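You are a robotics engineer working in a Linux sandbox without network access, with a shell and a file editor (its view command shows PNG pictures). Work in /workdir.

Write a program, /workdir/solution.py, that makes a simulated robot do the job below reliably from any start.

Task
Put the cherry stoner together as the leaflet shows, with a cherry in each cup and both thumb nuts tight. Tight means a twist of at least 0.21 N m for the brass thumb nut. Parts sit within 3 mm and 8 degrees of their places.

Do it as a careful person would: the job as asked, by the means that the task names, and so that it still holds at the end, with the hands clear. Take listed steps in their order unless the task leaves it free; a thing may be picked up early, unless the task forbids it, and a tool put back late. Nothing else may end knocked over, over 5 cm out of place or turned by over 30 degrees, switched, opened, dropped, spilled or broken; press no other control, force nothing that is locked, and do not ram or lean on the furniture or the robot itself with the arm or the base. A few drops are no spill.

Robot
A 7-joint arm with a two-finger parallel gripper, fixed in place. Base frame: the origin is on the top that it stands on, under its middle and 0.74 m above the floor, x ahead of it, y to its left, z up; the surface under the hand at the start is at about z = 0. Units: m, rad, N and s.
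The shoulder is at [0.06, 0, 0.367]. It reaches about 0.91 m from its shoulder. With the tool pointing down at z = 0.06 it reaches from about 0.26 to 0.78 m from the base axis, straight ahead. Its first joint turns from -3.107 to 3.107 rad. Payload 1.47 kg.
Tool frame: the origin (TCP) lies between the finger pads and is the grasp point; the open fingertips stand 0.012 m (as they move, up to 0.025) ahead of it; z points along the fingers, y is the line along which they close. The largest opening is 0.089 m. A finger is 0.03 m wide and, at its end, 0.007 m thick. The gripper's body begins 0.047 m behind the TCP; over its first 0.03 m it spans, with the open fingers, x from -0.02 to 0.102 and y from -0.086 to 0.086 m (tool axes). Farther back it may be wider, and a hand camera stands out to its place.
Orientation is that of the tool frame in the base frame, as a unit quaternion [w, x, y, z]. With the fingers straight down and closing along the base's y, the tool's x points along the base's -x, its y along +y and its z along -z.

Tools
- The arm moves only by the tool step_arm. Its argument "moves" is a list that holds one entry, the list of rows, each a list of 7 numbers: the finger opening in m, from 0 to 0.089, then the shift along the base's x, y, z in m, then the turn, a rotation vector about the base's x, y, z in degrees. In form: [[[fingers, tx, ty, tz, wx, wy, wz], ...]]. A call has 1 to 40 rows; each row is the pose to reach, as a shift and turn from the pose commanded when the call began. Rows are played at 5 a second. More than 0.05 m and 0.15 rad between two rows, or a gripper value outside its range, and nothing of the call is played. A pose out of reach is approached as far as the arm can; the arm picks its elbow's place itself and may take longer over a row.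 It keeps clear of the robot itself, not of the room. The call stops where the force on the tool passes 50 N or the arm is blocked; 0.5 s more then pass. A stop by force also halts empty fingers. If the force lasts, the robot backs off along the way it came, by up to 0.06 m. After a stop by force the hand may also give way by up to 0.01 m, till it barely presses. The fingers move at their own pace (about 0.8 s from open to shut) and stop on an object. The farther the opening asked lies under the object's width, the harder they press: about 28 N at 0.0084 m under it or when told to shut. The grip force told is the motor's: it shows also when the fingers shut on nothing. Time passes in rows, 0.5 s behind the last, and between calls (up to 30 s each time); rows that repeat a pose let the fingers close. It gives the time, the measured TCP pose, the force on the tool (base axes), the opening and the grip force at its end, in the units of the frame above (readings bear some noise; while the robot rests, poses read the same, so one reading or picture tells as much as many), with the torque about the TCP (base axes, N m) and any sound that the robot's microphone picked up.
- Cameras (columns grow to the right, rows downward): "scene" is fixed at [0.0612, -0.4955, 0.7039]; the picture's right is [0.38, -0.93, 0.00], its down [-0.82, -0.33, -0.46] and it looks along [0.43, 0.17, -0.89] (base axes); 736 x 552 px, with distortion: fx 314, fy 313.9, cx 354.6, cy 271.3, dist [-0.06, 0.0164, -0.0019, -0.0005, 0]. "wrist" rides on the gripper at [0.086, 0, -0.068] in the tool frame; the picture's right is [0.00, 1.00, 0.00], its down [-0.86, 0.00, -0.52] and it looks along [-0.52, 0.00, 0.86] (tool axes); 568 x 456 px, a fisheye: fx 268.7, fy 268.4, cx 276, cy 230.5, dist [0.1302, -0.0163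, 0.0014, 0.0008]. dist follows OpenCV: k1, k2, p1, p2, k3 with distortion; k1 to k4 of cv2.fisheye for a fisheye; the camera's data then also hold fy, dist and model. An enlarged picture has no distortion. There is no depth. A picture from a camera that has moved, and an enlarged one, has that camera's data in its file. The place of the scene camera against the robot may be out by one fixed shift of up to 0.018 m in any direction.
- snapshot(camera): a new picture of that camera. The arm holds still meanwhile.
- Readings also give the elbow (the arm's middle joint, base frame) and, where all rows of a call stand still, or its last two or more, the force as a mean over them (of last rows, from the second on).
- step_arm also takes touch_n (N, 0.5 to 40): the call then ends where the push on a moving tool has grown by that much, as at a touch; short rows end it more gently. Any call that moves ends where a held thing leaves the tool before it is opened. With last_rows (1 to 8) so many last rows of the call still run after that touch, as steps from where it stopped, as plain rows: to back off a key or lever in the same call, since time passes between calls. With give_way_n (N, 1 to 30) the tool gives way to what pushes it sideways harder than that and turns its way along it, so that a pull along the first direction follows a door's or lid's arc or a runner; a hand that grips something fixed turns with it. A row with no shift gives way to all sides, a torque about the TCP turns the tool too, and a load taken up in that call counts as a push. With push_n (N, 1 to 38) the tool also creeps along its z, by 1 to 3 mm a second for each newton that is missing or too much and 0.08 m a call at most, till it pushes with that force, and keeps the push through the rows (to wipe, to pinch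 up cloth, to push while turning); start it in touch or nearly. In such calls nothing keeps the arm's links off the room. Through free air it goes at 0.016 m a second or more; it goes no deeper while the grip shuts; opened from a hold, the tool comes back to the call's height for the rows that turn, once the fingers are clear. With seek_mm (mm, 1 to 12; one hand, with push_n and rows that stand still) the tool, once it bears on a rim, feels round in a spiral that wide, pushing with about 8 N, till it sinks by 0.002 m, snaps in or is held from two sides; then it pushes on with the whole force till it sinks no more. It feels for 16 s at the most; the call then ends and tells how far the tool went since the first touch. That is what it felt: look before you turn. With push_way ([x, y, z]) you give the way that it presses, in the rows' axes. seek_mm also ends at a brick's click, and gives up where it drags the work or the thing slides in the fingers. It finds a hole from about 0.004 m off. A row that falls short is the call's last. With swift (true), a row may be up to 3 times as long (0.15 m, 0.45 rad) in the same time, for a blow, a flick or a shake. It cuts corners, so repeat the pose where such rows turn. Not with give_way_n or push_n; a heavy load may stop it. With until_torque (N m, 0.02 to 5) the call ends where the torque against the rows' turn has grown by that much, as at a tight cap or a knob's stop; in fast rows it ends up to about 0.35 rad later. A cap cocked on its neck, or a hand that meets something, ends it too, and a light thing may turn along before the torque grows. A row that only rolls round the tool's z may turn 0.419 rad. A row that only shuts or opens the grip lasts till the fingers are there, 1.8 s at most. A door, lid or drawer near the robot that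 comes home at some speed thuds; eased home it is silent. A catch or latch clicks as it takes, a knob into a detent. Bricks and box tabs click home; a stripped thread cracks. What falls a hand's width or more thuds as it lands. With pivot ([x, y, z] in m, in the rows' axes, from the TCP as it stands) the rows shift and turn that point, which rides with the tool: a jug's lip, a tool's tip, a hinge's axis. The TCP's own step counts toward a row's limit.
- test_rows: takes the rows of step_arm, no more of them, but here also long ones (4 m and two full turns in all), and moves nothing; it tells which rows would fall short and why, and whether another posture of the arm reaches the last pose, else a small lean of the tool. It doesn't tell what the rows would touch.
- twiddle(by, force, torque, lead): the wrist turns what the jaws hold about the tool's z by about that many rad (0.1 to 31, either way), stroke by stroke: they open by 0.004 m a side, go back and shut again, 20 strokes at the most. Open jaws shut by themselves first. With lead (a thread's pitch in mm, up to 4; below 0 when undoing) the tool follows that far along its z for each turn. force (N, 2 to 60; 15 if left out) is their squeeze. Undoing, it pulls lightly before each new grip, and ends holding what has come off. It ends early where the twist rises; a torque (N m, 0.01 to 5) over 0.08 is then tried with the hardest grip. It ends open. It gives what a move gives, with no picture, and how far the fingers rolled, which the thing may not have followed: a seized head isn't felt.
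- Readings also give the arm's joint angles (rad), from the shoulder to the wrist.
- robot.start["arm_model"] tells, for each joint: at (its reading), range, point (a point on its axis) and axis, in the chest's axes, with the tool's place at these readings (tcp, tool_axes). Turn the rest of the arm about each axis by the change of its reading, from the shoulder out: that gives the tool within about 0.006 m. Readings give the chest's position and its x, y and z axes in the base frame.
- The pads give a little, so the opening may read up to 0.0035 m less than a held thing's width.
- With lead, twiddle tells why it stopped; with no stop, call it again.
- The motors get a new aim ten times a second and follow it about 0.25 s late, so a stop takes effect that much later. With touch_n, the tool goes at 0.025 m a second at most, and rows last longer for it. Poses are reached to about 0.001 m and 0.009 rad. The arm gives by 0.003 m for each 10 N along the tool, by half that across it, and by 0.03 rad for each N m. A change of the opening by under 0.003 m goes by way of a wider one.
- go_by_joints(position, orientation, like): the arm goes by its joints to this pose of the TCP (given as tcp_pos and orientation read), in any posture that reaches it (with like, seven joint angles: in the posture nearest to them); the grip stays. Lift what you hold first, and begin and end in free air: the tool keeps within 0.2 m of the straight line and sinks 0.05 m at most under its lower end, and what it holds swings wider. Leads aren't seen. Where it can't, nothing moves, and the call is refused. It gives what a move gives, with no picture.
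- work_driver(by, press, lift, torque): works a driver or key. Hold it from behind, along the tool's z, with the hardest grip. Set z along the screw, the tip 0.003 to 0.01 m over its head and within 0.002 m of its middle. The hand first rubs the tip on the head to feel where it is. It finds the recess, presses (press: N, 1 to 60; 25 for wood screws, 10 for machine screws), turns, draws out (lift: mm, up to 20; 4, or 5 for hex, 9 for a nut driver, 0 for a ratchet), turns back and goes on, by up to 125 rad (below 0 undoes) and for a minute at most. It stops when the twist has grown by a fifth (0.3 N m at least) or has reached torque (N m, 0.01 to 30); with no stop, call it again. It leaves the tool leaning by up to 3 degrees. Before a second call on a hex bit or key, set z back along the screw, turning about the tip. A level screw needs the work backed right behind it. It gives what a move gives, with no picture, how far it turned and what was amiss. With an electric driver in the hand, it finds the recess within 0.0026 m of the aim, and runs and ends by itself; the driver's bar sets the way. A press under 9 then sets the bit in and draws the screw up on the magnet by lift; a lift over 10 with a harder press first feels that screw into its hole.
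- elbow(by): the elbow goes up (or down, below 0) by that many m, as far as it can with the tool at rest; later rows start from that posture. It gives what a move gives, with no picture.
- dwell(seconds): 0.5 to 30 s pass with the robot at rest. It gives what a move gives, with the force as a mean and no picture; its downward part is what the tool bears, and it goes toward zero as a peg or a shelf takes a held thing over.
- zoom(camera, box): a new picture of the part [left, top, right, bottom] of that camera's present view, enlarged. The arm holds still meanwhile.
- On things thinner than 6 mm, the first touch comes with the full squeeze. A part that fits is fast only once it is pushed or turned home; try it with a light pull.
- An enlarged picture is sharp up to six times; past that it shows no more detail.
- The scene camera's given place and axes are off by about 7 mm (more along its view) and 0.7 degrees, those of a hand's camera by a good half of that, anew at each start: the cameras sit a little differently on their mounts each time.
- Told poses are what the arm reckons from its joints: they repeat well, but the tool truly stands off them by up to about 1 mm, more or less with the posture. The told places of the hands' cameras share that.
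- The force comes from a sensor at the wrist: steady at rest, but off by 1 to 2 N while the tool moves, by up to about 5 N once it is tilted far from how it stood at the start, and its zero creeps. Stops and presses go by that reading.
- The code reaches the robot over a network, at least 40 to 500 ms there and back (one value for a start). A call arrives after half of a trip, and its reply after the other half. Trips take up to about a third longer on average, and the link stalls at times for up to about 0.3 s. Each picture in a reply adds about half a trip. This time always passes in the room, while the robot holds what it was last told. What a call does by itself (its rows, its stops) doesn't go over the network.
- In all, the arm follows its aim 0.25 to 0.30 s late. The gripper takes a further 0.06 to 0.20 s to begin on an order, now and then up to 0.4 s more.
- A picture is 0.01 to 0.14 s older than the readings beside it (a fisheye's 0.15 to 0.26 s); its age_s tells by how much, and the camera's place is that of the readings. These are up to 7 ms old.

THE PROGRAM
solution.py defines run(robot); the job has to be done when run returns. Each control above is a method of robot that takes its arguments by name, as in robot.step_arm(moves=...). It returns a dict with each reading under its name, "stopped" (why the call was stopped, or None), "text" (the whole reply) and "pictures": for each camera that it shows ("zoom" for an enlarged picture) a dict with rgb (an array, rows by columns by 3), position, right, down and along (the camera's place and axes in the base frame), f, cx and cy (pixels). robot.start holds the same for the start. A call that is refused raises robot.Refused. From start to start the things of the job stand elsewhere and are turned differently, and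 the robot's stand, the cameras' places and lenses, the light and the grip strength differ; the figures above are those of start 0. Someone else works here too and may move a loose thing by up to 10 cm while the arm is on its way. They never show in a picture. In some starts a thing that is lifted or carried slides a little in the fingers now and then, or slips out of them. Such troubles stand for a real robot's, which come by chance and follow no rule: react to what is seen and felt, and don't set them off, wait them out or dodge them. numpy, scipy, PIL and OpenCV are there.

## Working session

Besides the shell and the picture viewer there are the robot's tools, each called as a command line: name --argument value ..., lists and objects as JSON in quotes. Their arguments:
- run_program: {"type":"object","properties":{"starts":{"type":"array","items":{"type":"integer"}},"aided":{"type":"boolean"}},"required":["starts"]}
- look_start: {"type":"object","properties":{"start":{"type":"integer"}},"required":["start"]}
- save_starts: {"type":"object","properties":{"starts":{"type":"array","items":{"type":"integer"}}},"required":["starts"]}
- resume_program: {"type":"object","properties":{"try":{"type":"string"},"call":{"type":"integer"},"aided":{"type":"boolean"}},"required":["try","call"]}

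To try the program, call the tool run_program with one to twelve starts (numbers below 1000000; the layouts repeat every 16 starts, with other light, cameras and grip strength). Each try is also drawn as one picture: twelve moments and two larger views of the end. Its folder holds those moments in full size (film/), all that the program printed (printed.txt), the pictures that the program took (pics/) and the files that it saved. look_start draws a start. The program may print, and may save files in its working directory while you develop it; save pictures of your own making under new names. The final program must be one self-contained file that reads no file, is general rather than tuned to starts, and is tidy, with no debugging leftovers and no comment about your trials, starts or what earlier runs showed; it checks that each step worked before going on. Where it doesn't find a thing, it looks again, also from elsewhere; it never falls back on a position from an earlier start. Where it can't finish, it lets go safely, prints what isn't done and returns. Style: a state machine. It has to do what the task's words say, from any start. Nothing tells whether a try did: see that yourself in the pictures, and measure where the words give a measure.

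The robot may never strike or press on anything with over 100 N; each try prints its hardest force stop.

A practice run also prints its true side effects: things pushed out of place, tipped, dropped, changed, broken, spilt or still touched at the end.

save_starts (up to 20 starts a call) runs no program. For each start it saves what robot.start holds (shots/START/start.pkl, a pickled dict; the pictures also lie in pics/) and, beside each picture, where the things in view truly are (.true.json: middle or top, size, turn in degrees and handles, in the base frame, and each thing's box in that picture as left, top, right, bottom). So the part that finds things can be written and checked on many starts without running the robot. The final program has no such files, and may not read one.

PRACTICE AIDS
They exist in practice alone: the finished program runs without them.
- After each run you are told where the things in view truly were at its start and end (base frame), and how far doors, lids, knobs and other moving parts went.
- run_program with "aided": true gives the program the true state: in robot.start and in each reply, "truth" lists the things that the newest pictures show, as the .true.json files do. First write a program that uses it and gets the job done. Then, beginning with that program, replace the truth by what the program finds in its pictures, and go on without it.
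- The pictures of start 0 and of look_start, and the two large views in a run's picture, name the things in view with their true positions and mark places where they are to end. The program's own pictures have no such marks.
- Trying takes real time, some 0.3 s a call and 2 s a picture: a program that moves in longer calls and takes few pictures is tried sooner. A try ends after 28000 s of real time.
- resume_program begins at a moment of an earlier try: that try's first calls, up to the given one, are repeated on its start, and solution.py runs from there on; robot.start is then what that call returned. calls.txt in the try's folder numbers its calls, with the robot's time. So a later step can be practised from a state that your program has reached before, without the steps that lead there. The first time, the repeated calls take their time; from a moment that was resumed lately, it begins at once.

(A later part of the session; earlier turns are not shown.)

```bash
cd /workdir && wc -l src/*.py && cat src/g_machine.py
```

```text
   336 src/a_geom.py
   233 src/b_view.py
   190 src/c_find.py
   210 src/d_arm.py
   308 src/e_scene.py
   213 src/f_plan.py
   487 src/g_machine.py
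    49 src/y_debug.py
  2026 total


# ---------------------------------------------------------------- the job

class Slot:
    """A part's place on the base and how the part goes in, all in mm.

    It is lowered from hover above its place and let go at release above it, or at most short above that.
    ridge is the height of the rim round a pocket.
    """

    def __init__(self, kind, place, hover, release=0.0, short=3.0, ridge=0.0):
        self.kind, self.place, self.filled = kind, pose(np.array(place) * MM), None
        self.hover, self.release, self.short, self.ridge = hover * MM, release * MM, short * MM, ridge * MM


def leaflet_steps():
    posts = [POST_X * side for side in SIDES]
    return [Slot("tub", (0, 0, 10), hover=22, short=4, ridge=7.5), Slot("plate", (0, 0, 46), hover=105),
            *(Slot("cherry", (x, y, 62.3), hover=24, release=4.5) for x, y in CUPS),
            Slot("guard", (0, 0, 52), hover=30, short=4, ridge=6),
            *(Slot("spring", (x, 0, 94.9), hover=88, short=12) for x in posts),
            Slot("head", (0, 0, 83.5), hover=32),
            *(Slot("nut", (x, 0, 135), hover=15, release=8) for x in posts)]


SNUG_TWISTS, TIGHT_TWISTS = (0.07,) * 6, (0.29,) * 4 + (0.25, 0.23)
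CHERRY_OPENINGS, CHERRY_SQUEEZES = np.arange(22.4, 17.5, -0.6) * MM, (0.85, 7.0)
MOST_SETBACKS = 30


class Assembly:
    """The state machine. Each state is a method that returns the next state; a Setback leads to recover."""

    def __init__(self, robot):
        self.arm = Arm(robot)
        self.scene, self.slots = Scene(self.arm), leaflet_steps()
        self.thing = self.slot = self.grip = self.held = self.target = None
        self.setbacks, self.surveys, self.trouble = 0, 0, None

    def run(self):
        state = self.find_base
        while state:
            DEBUG.state(self, state)  #D
            try:
                state = state()
            except OutOfTime:
                self.trouble, state = "the time ran out", self.give_up
            except Exception as trouble:
                DEBUG.log('SETBACK', state.__name__, self.thing and self.thing.kind, str(trouble)[:160], self.arm.tool[:3, 3], '' if isinstance(trouble, Setback) else __import__('traceback').format_exc())  #D
                self.setbacks, self.trouble = self.setbacks + 1, str(trouble)
                state = self.recover if self.setbacks < MOST_SETBACKS else self.give_up

    # ---- getting to know the table

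    def find_base(self):
        arm, scene, ahead = self.arm, self.scene, bearing_of(self.arm.tool[:3, 3])
        arm.unwind()
        for bearing in ahead + np.array([0, 0.6, -0.6, 1.2, -1.2]):
            middle, views = around(0.47, bearing, 0), []
            for side in SIDES:
                scene.move_to(aimed(middle, bearing, 0.05, 0.5) @ pose((0, 0.06 * side, 0)))
                views.append(arm.picture((106, 0, 446, 340)))
            arm.camera.table_colour = np.median([view.image.reshape(-1, 3) for view in views], (0, 1))
            for merit, frame in candidates(Chart(views, middle, 0.4), "base")[:3]:
                base = Thing("base", frame)
                share, base.frame = best_fit(base, [frame], views, (), 6 * MM, False)
                if merit > 0.4 and share > LEAST_SHARE["base"]:
                    scene.base, scene.base_views = base, views
                    scene.fixed.append(base)
                    return self.calibrate
        self.trouble = "the stoner's base was not found"
        return self.give_up

    def calibrate(self):
        """Sees the base from several sides, which gives both its place and the errors of the camera and the joints."""
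        arm, base, views = self.arm, self.scene.base, self.scene.base_views
        base.frame = flat(*base.position[:2], 0, yaw_of(base.frame))
        for turn, slant, reach in ((-1.4, 0.35, 0.36), (-1.4, -0.1, 0.26), (0, 0.35, 0.3), (0, -0.15, 0.26),
                                   (1.4, -0.1, 0.26), (1.4, 0.35, 0.36), (0.4, 0, 0.45)):
            with contextlib.suppress(Setback):
                self.scene.move_to(aimed(base.position + 0.04 * UP, bearing_of(base.position) + turn, slant, reach))
                views.append(arm.picture_of(base.cloud, 0.015))
        share = fit_camera([base], views, (24, 16, 12, 8, 6, 4, 3, 2, 2))
        DEBUG.log('base', share, base.position, np.degrees(yaw_of(base.frame)), arm.camera.error * 1000)  #D
        if share < LEAST_SHARE["base"]:
            self.scene.fixed.remove(base)
            self.scene.base, arm.camera.error = None, np.zeros_like(arm.camera.error)
            raise Setback("the base could not be measured")
        return self.survey

    def survey(self):
        self.scene.survey(wide=self.surveys % 2 == 1)
        self.surveys += 1
        return self.choose

    # ---- finding a part and taking it

    def frame_of(self, slot):
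        return self.scene.base.frame @ slot.place

    def open_slots(self, kind):
        return [slot for slot in self.slots if slot.kind == kind and not slot.filled]

    def goals(self):
        """The slots that the part may go to, each with the frame at which it is let go; cherries go in order."""
        kind = self.thing.kind
        slots = self.open_slots(kind)[:1 if kind == "cherry" else None]
        if self.slot and self.scene.on_posts(self.thing):
            slots = [self.slot]
        return {slot: raised(self.frame_of(slot), slot.release) for slot in slots}

    def crowds_base(self, thing):
        beyond = np.abs(apply(inverse(self.scene.base.frame), thing.cloud)[:, :2]) - self.scene.base.shape.boxes[0][1, :2]
        return np.linalg.norm(np.maximum(beyond, 0), axis=1).min() < (0.028 if thing.kind in ("nut", "spring") else 0.004)

    def choose(self):
        """Takes up the leaflet's next step; a loose part that lies on the base is set aside first."""
        scene, kind, self.grip = self.scene, next((slot.kind for slot in self.slots if not slot.filled), None), None
        self.arm.straighten()
        if kind is None:
            self.slot = min(self.slots[-2:], key=lambda slot: (slot.filled.times_tightened, slot is self.slot))
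            self.thing = self.slot.filled
            return self.plan if self.thing.times_tightened < 2 else self.inspect
        at_hand, slots = [thing for thing in scene.loose if thing.kind == kind], self.open_slots(kind)
        if not at_hand or (self.surveys == 1 and not self.slots[0].filled and any(map(scene.missing, PARTS))):
            self.trouble = f"no {kind} was found"
            return self.survey if self.surveys < 5 else self.give_up
        for self.thing, self.slot in itertools.product(at_hand, slots):
            if not self.thing.setbacks and distance(self.thing.frame, self.frame_of(self.slot)) < 4 * MM:
                return self.check
        wanted = min(at_hand, key=lambda thing: 0.3 * thing.setbacks + distance(thing.frame, self.frame_of(slots[0]))
                     - 0.5 * is_lying(thing) - self.crowds_base(thing) - 10 * scene.on_posts(thing))
        in_the_way = [thing for thing in scene.loose
                      if thing is not wanted and thing.times_set_aside < 2 and self.crowds_base(thing)]
        self.thing, self.slot = wanted, min(slots, key=lambda slot: distance(wanted.frame, self.frame_of(slot)))
        if in_the_way and not scene.on_posts(wanted):
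            self.thing, self.slot = min(in_the_way, key=lambda thing: thing.setbacks - thing.cloud[:, 2].max()), None
        return self.locate

    def locate(self):
        scene, thing = self.scene, self.thing
        if scene.refit(thing, scene.look_at(thing.cloud)):
            scene.tidy_clutter()
            return self.plan
        scene.strike(thing)
        raise Setback(f"the {thing.kind} is not where it was seen")

    def workable_grip(self, frame, goals):
        """The best grip on the part at frame that the arm can reach and, if there are goals, take on to one."""
        arm, thing, room = self.arm, Thing(self.thing.kind, frame), Room(self.scene, without=[self.thing])
        thing.failed_grips = self.thing.failed_grips
        for grip in room.best_grips(thing, goals):
            held, before = Held(thing, inverse(grip) @ frame), backed(grip, 0.06)
            there = sum(room.route(arm.tool, before, fingers(thing.kind)[0]), []) + [grip, before]
            seats = [target @ inverse(held.upright) for _, target in room.best_placings(held, goals, 3)]
            onwards = [arc(raised(before, 0.06), raised(seat, 0.08)) + [seat] for seat in seats] if goals else [[]]
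            if any(arm.can_follow(there + onward) for onward in onwards):
                return grip
            DEBUG.log('  unreachable', polar(grip), len(seats))  #D
        return None

    def plan(self):
        """Chooses a grip that serves to put the part in its place, else one to set it or a neighbour aside."""
        scene, thing = self.scene, self.thing
        self.grip = self.workable_grip(thing.frame, list(self.goals().values())) if self.slot else None
        if self.grip is None and thing.times_set_aside < 4:
            self.grip, self.slot = self.workable_grip(thing.frame, []), self.slot if scene.on_posts(thing) else None
        if self.grip is not None:
            DEBUG.log('  grip', polar(self.grip), 'gap', Room(scene, without=[thing]).hand_gap([self.grip], fingers(thing.kind)[0]), 'slot', self.slot is not None)  #D
            return self.reach
        neighbours = [other for other in scene.others(thing, 0.2) if other in scene.loose and other.times_set_aside < 2]
        for other in sorted(neighbours, key=lambda other: other.gap_to(thing.cloud, 0.2)):
            if Room(scene, without=[thing, other]).best_grips(thing, most=1):
                self.thing, self.slot = other, None
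                other.times_set_aside += 1
                return self.locate
        if thing.setbacks % 3 == 2 and thing in scene.loose:
            scene.strike(thing)
        raise Setback(f"there is no way to grip the {thing.kind}")

    def confirm(self, view):
        """Checks that the part still lies as it was measured, and moves the grip along with a small change."""
        thing, before, others = self.thing, self.thing.frame, self.scene.others(self.thing)
        if len(view.outline(thing, others)[0]) < 12:
            return
        share = fit_edges(thing, [view], spread_of(thing, 1.5 * MM, True), others, reaches=(9, 6, 4, 3))
        if is_lying(thing):
            thing.frame = thing.frame @ pose((0, 0, -apply(inverse(before), thing.position)[2]))
        DEBUG.log('  confirm', share, (thing.position - before[:3, 3]) * 1000, DEBUG.error(thing))  #D
        if share < 0.8 * LEAST_SHARE[thing.kind] or distance(thing.frame, before) > 3.5 * MM:
            thing.frame = before
            if thing.setbacks % 4 < 3:
                raise Setback(f"the {thing.kind} does not lie as it did")
        self.grip = thing.frame @ inverse(before) @ self.grip

    def reach(self):
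        arm, thing = self.arm, self.thing
        arm.opening = fingers(thing.kind)[0]
        self.scene.move_to(backed(self.grip, 0.06))
        self.confirm(arm.close_up(thing.cloud))
        arm.steady_at(backed(self.grip, 0.06))
        if not arm.feel_to(self.grip, 4) and distance(arm.tool, self.grip) > 2.5 * MM:
            raise Setback(f"the hand met something on its way to the {thing.kind}")
        self.confirm(arm.close_up(thing.cloud))
        arm.steady_at(self.grip)
        return self.grasp

    def grasp(self):
        """Closes the fingers; on a cherry, which bruises, by small steps till it is just held."""
        arm, thing = self.arm, self.thing
        _, width, squeezed, _ = fingers(thing.kind)
        openings, (least, most) = (CHERRY_OPENINGS, CHERRY_SQUEEZES) if thing.kind == "cherry" else ([squeezed], (0, 60))
        for opening in openings:
            arm.set_fingers(opening)
            if arm.squeeze > least:
                break
        DEBUG.log('  shut', arm.opening * 1000, arm.gap * 1000, arm.squeeze)  #D
        if not arm.holds or abs(arm.gap - width) > 4.5 * MM or arm.squeeze > most:
            if not arm.holds and thing in self.scene.loose:
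                self.scene.strike(thing)
            raise Setback(f"the fingers did not close on the {thing.kind} alone")
        if thing.kind == "nut" and self.slot and self.scene.on_posts(thing):
            self.target = raised(self.frame_of(self.slot), self.slot.release)
            return self.tighten
        view = arm.close_up(thing.cloud)
        self.confirm(view)
        planned, off = inverse(self.grip) @ thing.frame, inverse(view.tool) @ self.grip
        hold = pose(off[:3, 3] * (1, 0, 1), turn_of(off) * (0, 1, 0)) @ planned
        self.held = Held(thing, hold, Tracing(Thing(thing.kind, view.tool @ hold), view))
        if self.slot and self.scene.on_posts(thing):
            self.target = min(placings(self.held, self.frame_of(self.slot)),
                              key=lambda placing: angle_between(arm.tool, placing[1]))[0]
            return self.push_home
        return self.lift

    def lift(self):
        arm = self.arm
        ways = filter(arm.can_follow, Room(self.scene, self.held).ways_out(arm.tool, arm.gap))
        if not arm.follow(next(ways, line(arm.tool, backed(arm.tool, 0.05), 5 * MM)), touch_n=14):
            if arm.holds and distance(arm.tool, self.grip) < 0.01:
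                self.held = None
            raise Setback(f"the {self.thing.kind} did not come up")
        self.grip = None
        return self.carry

    # ---- putting it in

    def still_holds(self):
        """A cherry is held too lightly for the grip force to be sure, so it is also looked for between the fingers."""
        arm = self.arm
        if not self.held or arm.holds or self.thing.kind != "cherry":
            return bool(self.held) and arm.holds
        centre = (arm.tool @ self.held.hold)[:3, 3]
        view = arm.close_up(centre[None])
        DEBUG.log('  between', redness(centre, [view]), arm.squeeze)  #D
        return redness(centre, [view]) > 0.35

    def has_slid(self):
        """Whether the part has moved in the fingers; if so, the hold is measured anew."""
        arm, held, kind = self.arm, self.held, self.thing.kind
        if not self.still_holds():
            raise Setback(f"the {kind} slipped out")
        view = arm.close_up(apply(arm.tool @ held.hold, self.thing.shape.cloud))
        kept, slid = (Thing(kind, view.tool @ held.hold, held.tracing) for _ in range(2))
        axes = (view.tool @ pose(turn=(0, np.arctan2(*held.hold[::2, 2]) * (kind == "spring"), 0)))[:3, :3]
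        free = np.r_[1, 1, kind != "spring", [kind != "cherry"] * 2, kind in OUTLINES] * MM
        kept_share = fit_edges(kept, [view], free * (0.3, 0.3, 0.3, 4, 4, 2), axes=axes, reaches=(3, 2.5, 2.5))
        search_edges(slid, [view], free * (3, 0.3, 4, 4, 60, 2), axes=axes, rounds=7, count=600)
        slid_share = fit_edges(slid, [view], free * (1, 0.3, 1, 4, 20, 2), axes=axes, reaches=(4, 3, 2.5, 2.5))
        change = inverse(view.tool) @ slid.frame
        DEBUG.log('  hold', len(held.tracing.edges[0]), kept_share, slid_share, (change - held.hold)[:3, 3] * 1000, np.degrees(turn_of(change @ inverse(held.hold))).round(1), DEBUG.error(Thing(kind, view.tool @ held.hold)), arm.gap * 1000, arm.squeeze)  #D
        if slid_share < max(kept_share + 0.25, 0.55) or held.slides > 5:
            return False
        held.hold, held.slides = change, held.slides + 1
        return True

    def seat(self):
        """The tool's pose when the part is at its target."""
        return self.target @ inverse(self.held.upright)

    def hover(self):
        return raised(self.seat(), self.slot.hover if self.slot else 0.025)

    def targets(self, room):
        """Where the held part could go, the best first: into a slot if it is meant to, else onto open table.

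        A spot from which it can later be taken to its slot comes before the others.
        """
        goals = self.goals()
        for _, target in room.best_placings(self.held, goals.values(), 8) if self.slot else ():
            yield min(goals, key=lambda slot: distance(goals[slot], target)), target
        spots = list(itertools.islice(room.free_spots(self.thing), 60))
        handy = (spot for spot in spots if self.workable_grip(spot, list(goals.values())) is not None)
        for spot in itertools.chain(handy, spots):
            for _, target in room.best_placings(self.held, [spot], 2):
                yield None, target

    def carry(self):
        arm, room = self.arm, Room(self.scene, self.held)
        for self.slot, self.target in self.targets(room):
            legs = room.low_route(arm.tool, self.hover(), arm.gap)
            if arm.can_follow(sum(legs, []) + [self.seat()]):
                DEBUG.log('  seat', polar(self.seat()), 'slot', self.slot is not None, 'top', max([0] + [leg[-1][2, 3] for leg in legs]))  #D
                for leg in legs:
                    arm.travel(leg)
                if self.has_slid():
                    return self.carry
                return self.put_down if not self.slot or self.slot.kind == "cherry" else self.insert
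            DEBUG.log('  unreachable', polar(self.seat()))  #D
        raise Setback(f"there is nowhere to put the {self.thing.kind}")

    def lower(self):
        """Lowers the part till it touches; tells how far it is then over its seat."""
        arm, floor = self.arm, self.seat()[2, 3]
        beyond = -MM if self.thing.kind == "cherry" else 2 * MM
        if arm.tool[2, 3] > floor - beyond + MM:
            arm.feel_to(raised(arm.tool, floor - beyond - arm.tool[2, 3]), 4)
        DEBUG.log('  lowered', (arm.tool[:3, 3] - self.seat()[:3, 3]) * 1000, arm.reply['force'], arm.reply['torque'], (arm.stopped or '')[:60], arm.gap * 1000)  #D
        if not self.still_holds():
            raise Setback(f"the {self.thing.kind} slipped out")
        return arm.tool[2, 3] - floor

    def back_up(self):
        arm = self.arm
        if not arm.feel_to(raised(arm.tool, self.hover()[2, 3] - arm.tool[2, 3]), 14) and not self.still_holds():
            raise Setback(f"the {self.thing.kind} slipped out")
        return arm.tool[2, 3] > self.hover()[2, 3] - 3 * MM

    def put_down(self):
        """Sets a part on the table, or a cherry in its cup."""
        self.arm.steady_at(self.hover())
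        if self.lower() > (9 if self.thing.kind in OUTLINES else 6) * MM:
            self.back_up()
            self.slot = None
            raise Setback(f"something is in the way of the {self.thing.kind}")
        return self.release

    def cornered(self, height, offset, tilt):
        """The tool's pose when the corner by the fingers is lowest, at height and by offset nearer to its ridges."""
        x, y = np.where(inverse(self.held.hold)[:2, 3] < 0, -1, 1)
        corner = self.thing.shape.bounds[1] * (x, y, 0)
        tipped = pose(corner + (x * offset, y * offset, height), (-0.08 * y * tilt, 0.055 * x * tilt, 0)) @ pose(-corner)
        return self.target @ tipped @ inverse(self.held.hold)

    def tip_into_pocket(self):
        """Dips one corner into the pocket, draws it to the ridges there and levels the part."""
        arm, dipped = self.arm, self.slot.ridge - 3 * MM
        above, inside = (self.cornered(height, -2.5 * MM, 1) for height in (self.slot.hover - 6 * MM, dipped))
        arm.travel(line(arm.tool, above, 3 * MM))
        arm.steady_at(above)
        if not arm.feel_to(inside, 4) and distance(arm.tool, inside) > 2 * MM:
            return np.inf
        arm.follow([self.cornered(dipped, offset * MM, 1) for offset in (-1.5, -0.6, 0.2, 0.8, 0.8)]
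                   + [self.cornered(dipped, 0.8 * MM, tilt) for tilt in np.linspace(0.85, 0, 7)]
                   + [self.cornered(dipped - MM, 0.2 * MM, 0)], touch_n=12)
        DEBUG.log('  tipped', (arm.tool[:3, 3] - self.seat()[:3, 3]) * 1000, arm.reply['force'], arm.reply['torque'], (arm.stopped or '')[:60])  #D
        return np.inf if arm.stopped else self.lower()

    def slide_down_posts(self):
        """Lowers the part, and feels for the way on wherever it catches; tells how far it stays over its seat."""
        short = self.lower()
        for _ in range(3):
            if short <= self.slot.short:
                break
            self.arm.seek(7)
            DEBUG.log('  seek', (self.arm.tool[:3, 3] - self.seat()[:3, 3]) * 1000, (self.arm.stopped or '')[:90])  #D
            if np.hypot(*((self.arm.tool @ self.held.hold) - self.target)[:2, 3]) > 5 * MM:
                return np.inf
            short, before = self.lower(), short
            if short > before - MM:
                break
        return short

    def insert(self):
        for _ in range(3):
            self.arm.steady_at(self.hover())
            if (self.tip_into_pocket() if self.slot.ridge else self.slide_down_posts()) <= self.slot.short:
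                return self.tighten if self.slot.kind == "nut" else self.release
            if not self.back_up():
                return self.release
            if self.has_slid():
                return self.carry
        self.slot = None
        raise Setback(f"the {self.thing.kind} does not go in")

    def push_home(self):
        """Levels a part that hangs on the posts and works it down."""
        arm = self.arm
        arm.follow(line(arm.tool, raised(self.seat(), arm.tool[2, 3] - self.seat()[2, 3] + 2 * MM), MM), touch_n=14)
        return self.release if self.slide_down_posts() <= self.slot.short or not self.back_up() else self.insert

    def tighten(self):
        """A nut that is tightened alone levers the far end of the head up, so the first one is left a little slack."""
        alone = len(self.open_slots("nut")) > 1
        fast = any(self.arm.twiddle(25, twist) for twist in (SNUG_TWISTS if alone else TIGHT_TWISTS))
        if fast and alone:
            self.arm.twiddle(-4.5, TIGHT_TWISTS[0])
        self.thing.times_tightened += fast and not alone
        return self.release

    def release(self):
        arm, thing = self.arm, self.thing
        arm.set_fingers(fingers(thing.kind)[3])
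        thing.frame, self.held = raised(self.target, -self.slot.release if self.slot else 0), None
        arm.travel(line(arm.tool, raised(arm.tool, 0.03), 0.008))
        if self.slot:
            return self.check
        thing.times_set_aside += 1
        return self.choose

    def check(self):
        """Looks whether the part sits in its place, and whether the cherries are still in their cups."""
        scene, thing, slot = self.scene, self.thing, self.slot
        views = scene.look_at(thing.cloud)
        shown, right = scene.seating(thing, self.frame_of(slot), views)
        self.vacate(slot)
        scene.loose = [other for other in scene.loose if other is not thing]
        if not right:
            scene.loose += [thing] if shown else []
            raise Setback(f"the {thing.kind} does not sit right")
        slot.filled = thing
        scene.placed.append(thing)
        for cup in [slot for slot in self.slots if slot.kind == "cherry" and slot.filled]:
            crown = cup.filled.cloud[:30]
            if all(view.shows(crown, scene.others(cup.filled)).all() for view in views):
                DEBUG.log('  red', redness(cup.filled.position, views)) if redness(cup.filled.position, views) < 0.7 else 0  #D
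                if redness(cup.filled.position, views) < 0.25:
                    self.vacate(cup)
        return self.choose

    def vacate(self, slot):
        self.scene.placed = [thing for thing in self.scene.placed if thing is not slot.filled]
        slot.filled = None

    # ---- setbacks and the end

    def recover(self):
        """Gets the hand clear, and looks again for the part if it is no longer where it was."""
        arm, scene, thing = self.arm, self.scene, self.thing
        if arm.stopped == FELL_SHORT:
            arm.follow(line(arm.tool, raised(arm.tool, max(0.01, 0.3 - arm.tool[2, 3])), 0.02))
            arm.unwind()
        if thing is None:
            return self.choose if scene.base else self.find_base
        thing.setbacks += 1
        if self.grip is not None:
            thing.failed_grips.append(self.grip)
        if self.still_holds():
            self.slot = self.slot if thing.setbacks % 3 else None
            return self.carry
        if self.held:
            thing.frame, self.held = arm.tool @ self.held.hold, None
            scene.loose = [other for other in scene.loose if other is not thing]
        arm.set_fingers(max(arm.opening, fingers(thing.kind)[3]))
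        if arm.tool[2, 3] < 0.2:
            arm.feel_to(backed(arm.tool, 0.05), 14)
        if thing not in scene.things:
            scene.search_near(thing.position)
        return self.choose

    def inspect(self):
        views = self.scene.look_at(self.scene.base.cloud)
        astray = [slot.kind for slot in self.slots[-3:]
                  if not all(self.scene.seating(slot.filled, self.frame_of(slot), views))]
        print("Not sure of: " + ", ".join(astray) if astray else "The stoner is put together and both nuts are tight.")
        return None

    def give_up(self):
        """Puts down what is held, draws the hand back and tells what is left."""
        arm = self.arm
            if self.held:
                arm.feel_to(raised(arm.tool, 0.03 - arm.tool[2, 3]), 3)
            if self.held or arm.holds:
                arm.set_fingers(fingers(self.thing.kind)[3])
            arm.feel_to(raised(arm.tool, max(0.02, 0.25 - arm.tool[2, 3])), 14)
        left = [slot.kind for slot in self.slots
                if not slot.filled or (slot.kind == "nut" and not slot.filled.times_tightened)]
        print(f"Stopped, since {self.trouble}. Not done:", ", ".join(left))
        return None


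def run(robot):
    robot = DEBUG.begin(robot)  #D
    if robot is None: return  #D
    Assembly(robot).run()
```

```bash
cd /workdir && cat src/e_scene.py
```

```text
# ---------------------------------------------------------------- what is where

PARTS = {"plate": 1, "head": 1, "guard": 1, "cherry": 6, "tub": 1, "nut": 2, "spring": 2}
LEAST_SHARE = {"base": 0.4, "plate": 0.5, "head": 0.55, "tub": 0.5, "guard": 0.58, "cherry": 0.33, "nut": 0.52,
               "spring": 0.38, "board": 0.72, "dish": 0.55}
SEATED_SHARE = 0.5
REST_HEIGHT = {"cherry": 10 * MM, "nut": 7.5 * MM, "spring": 24.9 * MM}
VOXEL = 8 * MM


def aimed(target, yaw, slant, reach):
    """A tool pose whose camera looks at the target from reach away, slanting towards yaw."""
    tool = tool_at((0, 0, 0), yaw, slant + 0.2)
    eye = target - reach * np.array([np.sin(slant) * np.cos(yaw), np.sin(slant) * np.sin(yaw), -np.cos(slant)])
    return pose(eye - apply(tool, Camera.PLACE)) @ tool


def overlooking(target, reach, sideways):
    """A comfortable tool pose for a look at the target from above."""
    radius = np.hypot(*(target - SHOULDER)[:2])
    slant = np.arcsin(np.clip((radius - np.clip(radius + 0.03, 0.33, 1.0 - reach)) / reach, -0.7, 0.7))
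    shift = sideways * np.cross(unit((target - SHOULDER) * (1, 1, 0)), UP)
    return pose(shift) @ aimed(target, bearing_of(target), slant, reach)


def is_lying(thing):
    return thing.kind == "spring" and abs(thing.frame[2, 2]) < 0.7


def is_tipped(thing):
    """Whether the thing leans, as it can only on a neighbour."""
    return thing.kind != "cherry" and 0.15 < abs(thing.frame[2, 2]) < (0.98 if thing.kind in REST_HEIGHT else 0.999)


def at_rest(thing, others):
    """The frame at which the thing rests level on what lies under its middle."""
    rest, yaw, floor = flat(0, 0, REST_HEIGHT.get(thing.kind, 0)), yaw_of(thing.frame), 0.0
    if is_lying(thing):
        rest, yaw = LYING, np.arctan2(thing.frame[1, 2], thing.frame[0, 2])
    highest = max(13 * MM, thing.position[2] - rest[2, 3] + 7 * MM)
    for other in others:
        spot = apply(inverse(other.frame), thing.position)[:2]
        for low, high in other.shape.boxes:
            top = other.position[2] + high[2]
            if np.all((low[:2] < spot) & (spot < high[:2])) and top < highest:
                floor = max(floor, top)
    return flat(*thing.position[:2], floor, yaw) @ rest


def leaning(thing):
    """Frames at which a thing that seems to rest level may in truth lean on a neighbour."""
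    if is_lying(thing):
        return [raised(thing.frame, 5 * MM) @ pose(turn=(0, angle, 0)) for angle in (-0.5, -0.25, 0.25, 0.5)]
    if thing.kind in OUTLINES:
        length, width, _ = thing.shape.bounds[1]
        tips = [(rise, side * rise * way) for rise in (5 * MM, 11 * MM) for side in SIDES
                for way in np.diag([1 / width, 1 / length, 0])[:2]]
        return [thing.frame @ pose((0, 0, rise), tip) for rise, tip in tips]
    ways = [np.array([np.cos(k * np.pi / 4), np.sin(k * np.pi / 4), 0]) for k in range(8)]
    if thing.kind == "spring":
        top = pose(REST_HEIGHT["spring"] * UP)
        return [pose(thing.position - 2 * MM * UP) @ top @ pose(turn=angle * way) @ inverse(top)
                for angle in (0.3, 0.6) for way in ways]
    return [pose(thing.position + 4 * MM * UP, 0.42 * way) for way in ways if thing.kind == "nut"]


def clearance(thing, others):
    """How far the thing is from the others; below zero if it reaches into one."""
    return min([0.02] + [other.gap_to(thing.cloud) for other in others if other.kind != "stand"])


def spread_of(thing, slack, level):
    """How far a thing's six coordinates may be off; a level thing keeps its height and lean."""
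    size = np.linalg.norm(np.ptp(thing.shape.bounds, axis=0)) / 2
    lean = 0 if level or thing.kind == "cherry" else 0.4 * slack / size if thing.kind in OUTLINES else 0.12
    spin = slack / size if thing.kind in OUTLINES or is_lying(thing) else 0
    return np.array([slack, slack, 0 if level else slack, lean, lean, spin])


def best_fit(thing, starts, views, others, slack, level):
    """Fits the thing from each of the frames; returns the largest share of edges that fit, and its frame."""
    fits = []
    for start in starts:
        trial, likeness = Thing(thing.kind, start), 1.0
        search_edges(trial, views, spread_of(trial, slack, level), others, rounds=6)
        if is_lying(trial):
            trial.frame, striped = on_coils(trial.frame, views, others)
            likeness = ramp(striped, 0.4, 0.75)
        elif thing.kind == "cherry":
            likeness = ramp(redness(trial.position, views), 0.2, 0.5)
        share = fit_edges(trial, views, spread_of(trial, slack, level), others)
        fits.append((share * float(likeness), trial.frame))
    return max(fits, key=lambda fit: fit[0])


def settle(thing, views, others, slack):
    """Fits a thing that lies about slack from its frame, at rest unless it clearly is not; returns the share."""
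    share, frame = best_fit(thing, [at_rest(thing, others)], views, others, slack, True)
    level = Thing(thing.kind, frame)
    gap = clearance(level, others)
    if thing.kind in PARTS and (share < 0.85 or gap < -2.5 * MM):
        starts = [thing.frame, frame] + (leaning(level) if gap < 0.012 else [])
        free_share, free = best_fit(thing, starts, views, others, slack, False)
        differs = is_tipped(Thing(thing.kind, free)) or abs(free[2, 3] - frame[2, 3]) > 4.5 * MM
        sunk = Thing(thing.kind, free).cloud[:, 2].min() < -2.5 * MM
        if differs and not sunk and free_share > share + (0.08 if gap > -2.5 * MM else -0.05):
            share, frame = free_share, free
    thing.frame = frame
    return share


class Scene:
    """The things on the table, as far as the camera has seen them."""

    def __init__(self, arm):
        self.arm, self.base, self.base_views = arm, None, []
        self.fixed, self.loose, self.placed, self.disproved = [Thing("stand", np.eye(4))], [], [], []
        self.surface, self.clutter = np.zeros((0, 3)), np.zeros((0, 3))

    @property
    def things(self):
        return self.fixed + self.loose + self.placed

    def others(self, thing, within=0.3):
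        return [other for other in self.things if other is not thing and distance(other.frame, thing.frame) < within]

    def missing(self, kind):
        return PARTS.get(kind, 1) - sum(thing.kind == kind for thing in self.things)

    def strike(self, thing):
        """Forgets a loose thing that proved not to be where it was seen."""
        self.loose.remove(thing)
        self.disproved.append(thing)

    def floor_at(self, points):
        """The height of what the camera saw lowest near each point; infinite where it saw nothing."""
        nearby = cKDTree(self.surface[:, :2]).query_ball_point(np.asarray(points)[:, :2], 0.025)
        return np.array([np.percentile(self.surface[near, 2], 20) if len(near) > 6 else np.inf for near in nearby])

    def map_surface(self, pairs):
        """Keeps the small cubes in which the stereo pairs found a surface; low ones over bare table are no clutter."""
        cubes = [np.round(self.surface / VOXEL).astype(int)]
        for pair in pairs:
            points = stereo_points(*pair)
            points = points[(np.abs(points[:, 2] - 0.15) < 0.17) & (np.linalg.norm(points[:, :2], axis=1) < 1.1)]
            keys = np.round(points / VOXEL + 200).astype(int) @ (400 ** 2, 400, 1)
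            keys, counts = np.unique(keys, return_counts=True)
            cubes.append(np.transpose(np.unravel_index(keys[counts >= 12], (400,) * 3)) - 200)
        self.surface = np.unique(np.vstack(cubes), axis=0) * VOXEL
        table, above = cKDTree(self.surface[self.surface[:, 2] < 0.012, :2]), self.surface[self.surface[:, 2] > 0.02]
        solid = (above[:, 2] > 0.06) | (table.query_ball_point(above[:, :2], 0.012, return_length=True) < 4)
        self.clutter = above[cKDTree(above[solid, :2]).query(above[:, :2])[0] < 0.014]

    def tidy_clutter(self):
        """Drops from the clutter what the known things explain, and stray specks."""
        points = self.clutter[np.hypot(*(self.clutter - SHOULDER)[:, :2].T) > 0.13]
        known = np.vstack([thing.cloud for thing in self.things])
        points = points[cKDTree(known * (1, 1, 0.6)).query(points * (1, 1, 0.6))[0] > 0.018]
        if len(points):
            cells = np.round((points - points.min(0)) / VOXEL).astype(int)
            grid = np.zeros(cells.max(0) + 1, bool)
            grid[tuple(cells.T)] = True
            labels = ndimage.label(grid, np.ones((3, 3, 3)))[0][tuple(cells.T)]
            points = points[np.bincount(labels)[labels] >= 25]
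        self.clutter = points

    def on_posts(self, thing):
        """Whether a post goes through the thing."""
        holes = {"plate": (POST_X * MM, 0, 0), "head": (POST_X * MM, 0, 0.037), "spring": (0, 0, 0), "nut": (0, 0, 0)}
        if thing.kind not in holes or abs(thing.frame[2, 2]) < 0.9:
            return False
        x, y, z = apply(inverse(self.base.frame) @ thing.frame, holes[thing.kind])
        return np.hypot(abs(x) - POST_X * MM, y) < 5 * MM and z - REST_HEIGHT.get(thing.kind, 0) < (POST_TOP - 2) * MM

    def fits_in(self, thing):
        """Whether a thing could be there: on a post, or resting on the table or on another thing and inside none."""
        others = self.others(thing)
        gap = min(thing.cloud[:, 2].min() + 4 * MM, clearance(thing, others))
        rests = -3.5 * MM < gap < 9 * MM or self.on_posts(thing)
        return rests and all(distance(other.frame, thing.frame) > 8 * MM for other in others if other.kind != "base")

    def is_open(self, thing):
        """Whether the thing's rough place is neither taken nor under the clutter."""
        foot = thing.position[None] + 2 * MM * UP
        if thing.kind in OUTLINES:
            return self.floor_at(foot)[0] < 0.06 and all(other.gap_to(foot) > 0 for other in self.others(thing))
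        return self.floor_at(foot)[0] < (0.022 if distance(thing.frame, self.base.frame) > 0.17 else 0.2)

    def rough_places(self, chart, kind):
        """Where on the chart, or on top of the parts that are in place, a thing of the kind may be, with merits."""
        tops = {part.position[2] + part.shape.boxes[0][1, 2] for part in self.placed if part.shape.boxes}
        charts = [chart] + [Chart(chart.views, self.base.position + top * UP, 0.17) for top in tops if kind in PARTS]
        doubts = [thing.frame for thing in self.disproved if thing.kind == kind]
        return sorted([(merit - 0.2 * sum(distance(frame, doubt) < 0.02 for doubt in doubts), frame)
                       for chart in charts for merit, frame in candidates(chart, kind)], key=lambda entry: -entry[0])

    def identify(self, chart):
        """Looks on the chart for the missing things."""
        for kind in filter(self.missing, ("dish", "board", *PARTS)):
            found = []
            for merit, frame in self.rough_places(chart, kind):
                thing = Thing(kind, frame)
                if merit < 0.33 or sum(score > merit + 0.75 for score, _ in found) >= self.missing(kind):
                    break
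                views = [view for view in chart.views if view.shows(thing.position[None])[0]]
                taken = [other for other in self.things + [other for _, other in found] if other.kind == kind]
                if views and self.is_open(thing) and all(distance(frame, other.frame) > 0.012 for other in taken):
                    views.sort(key=lambda view: unit(thing.position - view.eye)[2])
                    share = settle(thing, views[:6], self.others(thing), (6 if kind in OUTLINES else 3) * MM)
                    DEBUG.log('  cand', kind, merit, share, thing.position, lean_of(thing.frame), self.fits_in(thing))  #D
                    if share >= LEAST_SHARE[kind] and self.fits_in(thing):
                        found.append((merit + share - 0.3 * is_tipped(thing), thing))
            for _, thing in sorted(found, key=lambda entry: -entry[0]):
                if self.missing(kind) and self.fits_in(thing):
                    (self.loose if kind in PARTS else self.fixed).append(thing)
                    DEBUG.log('found', kind, thing.position, DEBUG.error(thing))  #D
        self.tidy_clutter()

    def survey(self, wide):
        """Takes stereo pairs over the work area and looks for whatever is missing; the first also helps to calibrate."""
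        arm, views, ahead = self.arm, [], bearing_of(self.base.position)
        inner, outer = ((0.45, -0.1, -0.65, -1.2), (-1.15, -0.72, -0.3, 0.07, 0.44))
        if wide:
            inner, outer = (1.1, 0.7, 0.2, -0.4, -0.95, -1.5, -1.9), (-1.5, -0.95, -0.5, -0.1, 0.27, 0.65, 1.0)
        for radius, slant, turns, way in ((0.29, -0.08, inner, 1), (0.64, 0.21, outer, -1)):
            for turn in turns:
                near = 0.1 * (way < 0 and turn < -0.6)
                station = aimed(around(radius - near, ahead + turn, 0), ahead + turn, slant, 0.49)
                for side in SIDES:
                    self.move_to(station @ pose((0, side * way * 0.025, 0)))
                    views.append(arm.picture((126, 0, 426, 300)))
        if not len(self.surface):
            arm.camera.table_colour = np.median([view.image[::4, ::4].reshape(-1, 3) for view in views], (0, 1))
        self.map_surface(zip(views[::2], views[1::2]))
        self.identify(Chart(views, around(0.22, ahead, 0), 0.66))
        if self.base_views:
            large = [thing for thing in self.loose if thing.kind in OUTLINES and not is_tipped(thing)]
            fit_camera([self.base] + large, self.base_views + views, (6, 4, 3, 2, 2))
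            DEBUG.log('camera', self.base.position, np.degrees(yaw_of(self.base.frame)), arm.camera.error * 1000)  #D
            self.base_views = []

    def search_near(self, place):
        """Looks from several sides round a place for the missing things."""
        views, place = [], place * (1, 1, 0)
        for sideways in (-0.11, 0.11):
            for outward in (-0.06, 0.06)[::int(np.sign(sideways))]:
                target = place + outward * unit((place - SHOULDER) * (1, 1, 0))
                self.move_to(overlooking(target, 0.38, sideways))
                views.append(self.arm.picture_of(place[None], 0.19))
        for things in (self.fixed, self.loose):
            things[:] = [thing for thing in things if thing.kind in ("stand", "base")
                         or np.linalg.norm((thing.position - place)[:2]) > 0.15 or self.refit(thing, views)]
        self.identify(Chart(views, place, 0.25))

    def refit(self, thing, views):
        """Measures a known thing anew; tells whether the pictures show it."""
        trials = [Thing(thing.kind, thing.frame)]
        shares = [settle(trials[0], views, self.others(thing), 2.5 * MM)]
        if thing.kind in OUTLINES and shares[0] < 0.75:
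            nearby = candidates(Chart(views, thing.position, 0.17), thing.kind)[:2]
            trials += [Thing(thing.kind, frame) for _, frame in nearby]
            trials += [Thing(thing.kind, thing.frame @ flat(x * 5 * MM, y * 5 * MM)) for x in SIDES for y in SIDES]
            shares += [settle(trial, views, self.others(thing), 3 * MM) - 0.05 for trial in trials[1:]]
        if max(shares) >= LEAST_SHARE[thing.kind]:
            thing.frame = trials[np.argmax(shares)].frame
        DEBUG.log('  fit', thing.kind, np.array(shares).round(2), thing.position, DEBUG.error(thing))  #D
        return max(shares) >= LEAST_SHARE[thing.kind]

    def seating(self, thing, goal, views):
        """Measures a part that should be seated at goal; tells whether the pictures show it, and whether seated."""
        others, starts = self.others(Thing(thing.kind, goal)), [goal, raised(goal, 6 * MM)]
        others = [other for other in others if other is not thing]
        if thing.kind in OUTLINES:
            starts += leaning(Thing(thing.kind, goal))[:4]
        seated = best_fit(thing, [goal], views, others, MM, True)
        free = best_fit(thing, starts, views, others, 1.5 * MM, False)
        if max(seated[0], free[0]) < 0.68 and thing.kind in OUTLINES:
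            starts = [start @ flat(x * 5 * MM, y * 5 * MM) for start in starts for x in SIDES for y in SIDES]
            free = best_fit(thing, [free[1]] + starts, views, others, 3 * MM, False)
        share, frame = free if free[0] > seated[0] + 0.1 else seated
        shift, lean = frame[:3, 3] - goal[:3, 3], np.arccos(min(1, abs(frame[2, 2])))
        aside, rise = np.hypot(*shift[:2]), abs(shift[2])
        if thing.kind in ("cherry", "spring"):
            right = aside < 4 * MM and rise < 6 * MM and (thing.kind == "cherry" or lean < 0.2)
        elif thing.kind in OUTLINES:
            right = aside < 2.6 * MM and rise + lean * thing.shape.bounds[1, 1] < 3.2 * MM and lean < 0.06
        else:
            right = aside < 2.6 * MM and rise < 3.2 * MM and lean < 0.2
        shown = share >= SEATED_SHARE
        thing.frame = frame if shown else goal
        DEBUG.log('  sits', thing.kind, shown and right, 'seated', seated[0], 'free', free[0], (free[1] - goal)[:3, 3] * 1000, np.degrees(lean_of(free[1])), DEBUG.error(thing))  #D
        return shown, shown and right

    def look_at(self, points):
        """Two close pictures of some points, from either side."""
        views, middle = [], (points.min(0) + points.max(0)) / 2
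        stations = [overlooking(middle * (1, 1, 0.6), 0.33, sideways) for sideways in (-0.1, 0.1)]
        for station in sorted(stations, key=lambda station: distance(station, self.arm.tool)):
            self.move_to(station)
            views.append(self.arm.picture_of(points, 0.025))
        return views

    def move_to(self, goal):
        """Takes the empty hand to a free pose."""
        for leg in Room(self).route(self.arm.tool, goal, self.arm.opening):
            self.arm.travel(leg)
```

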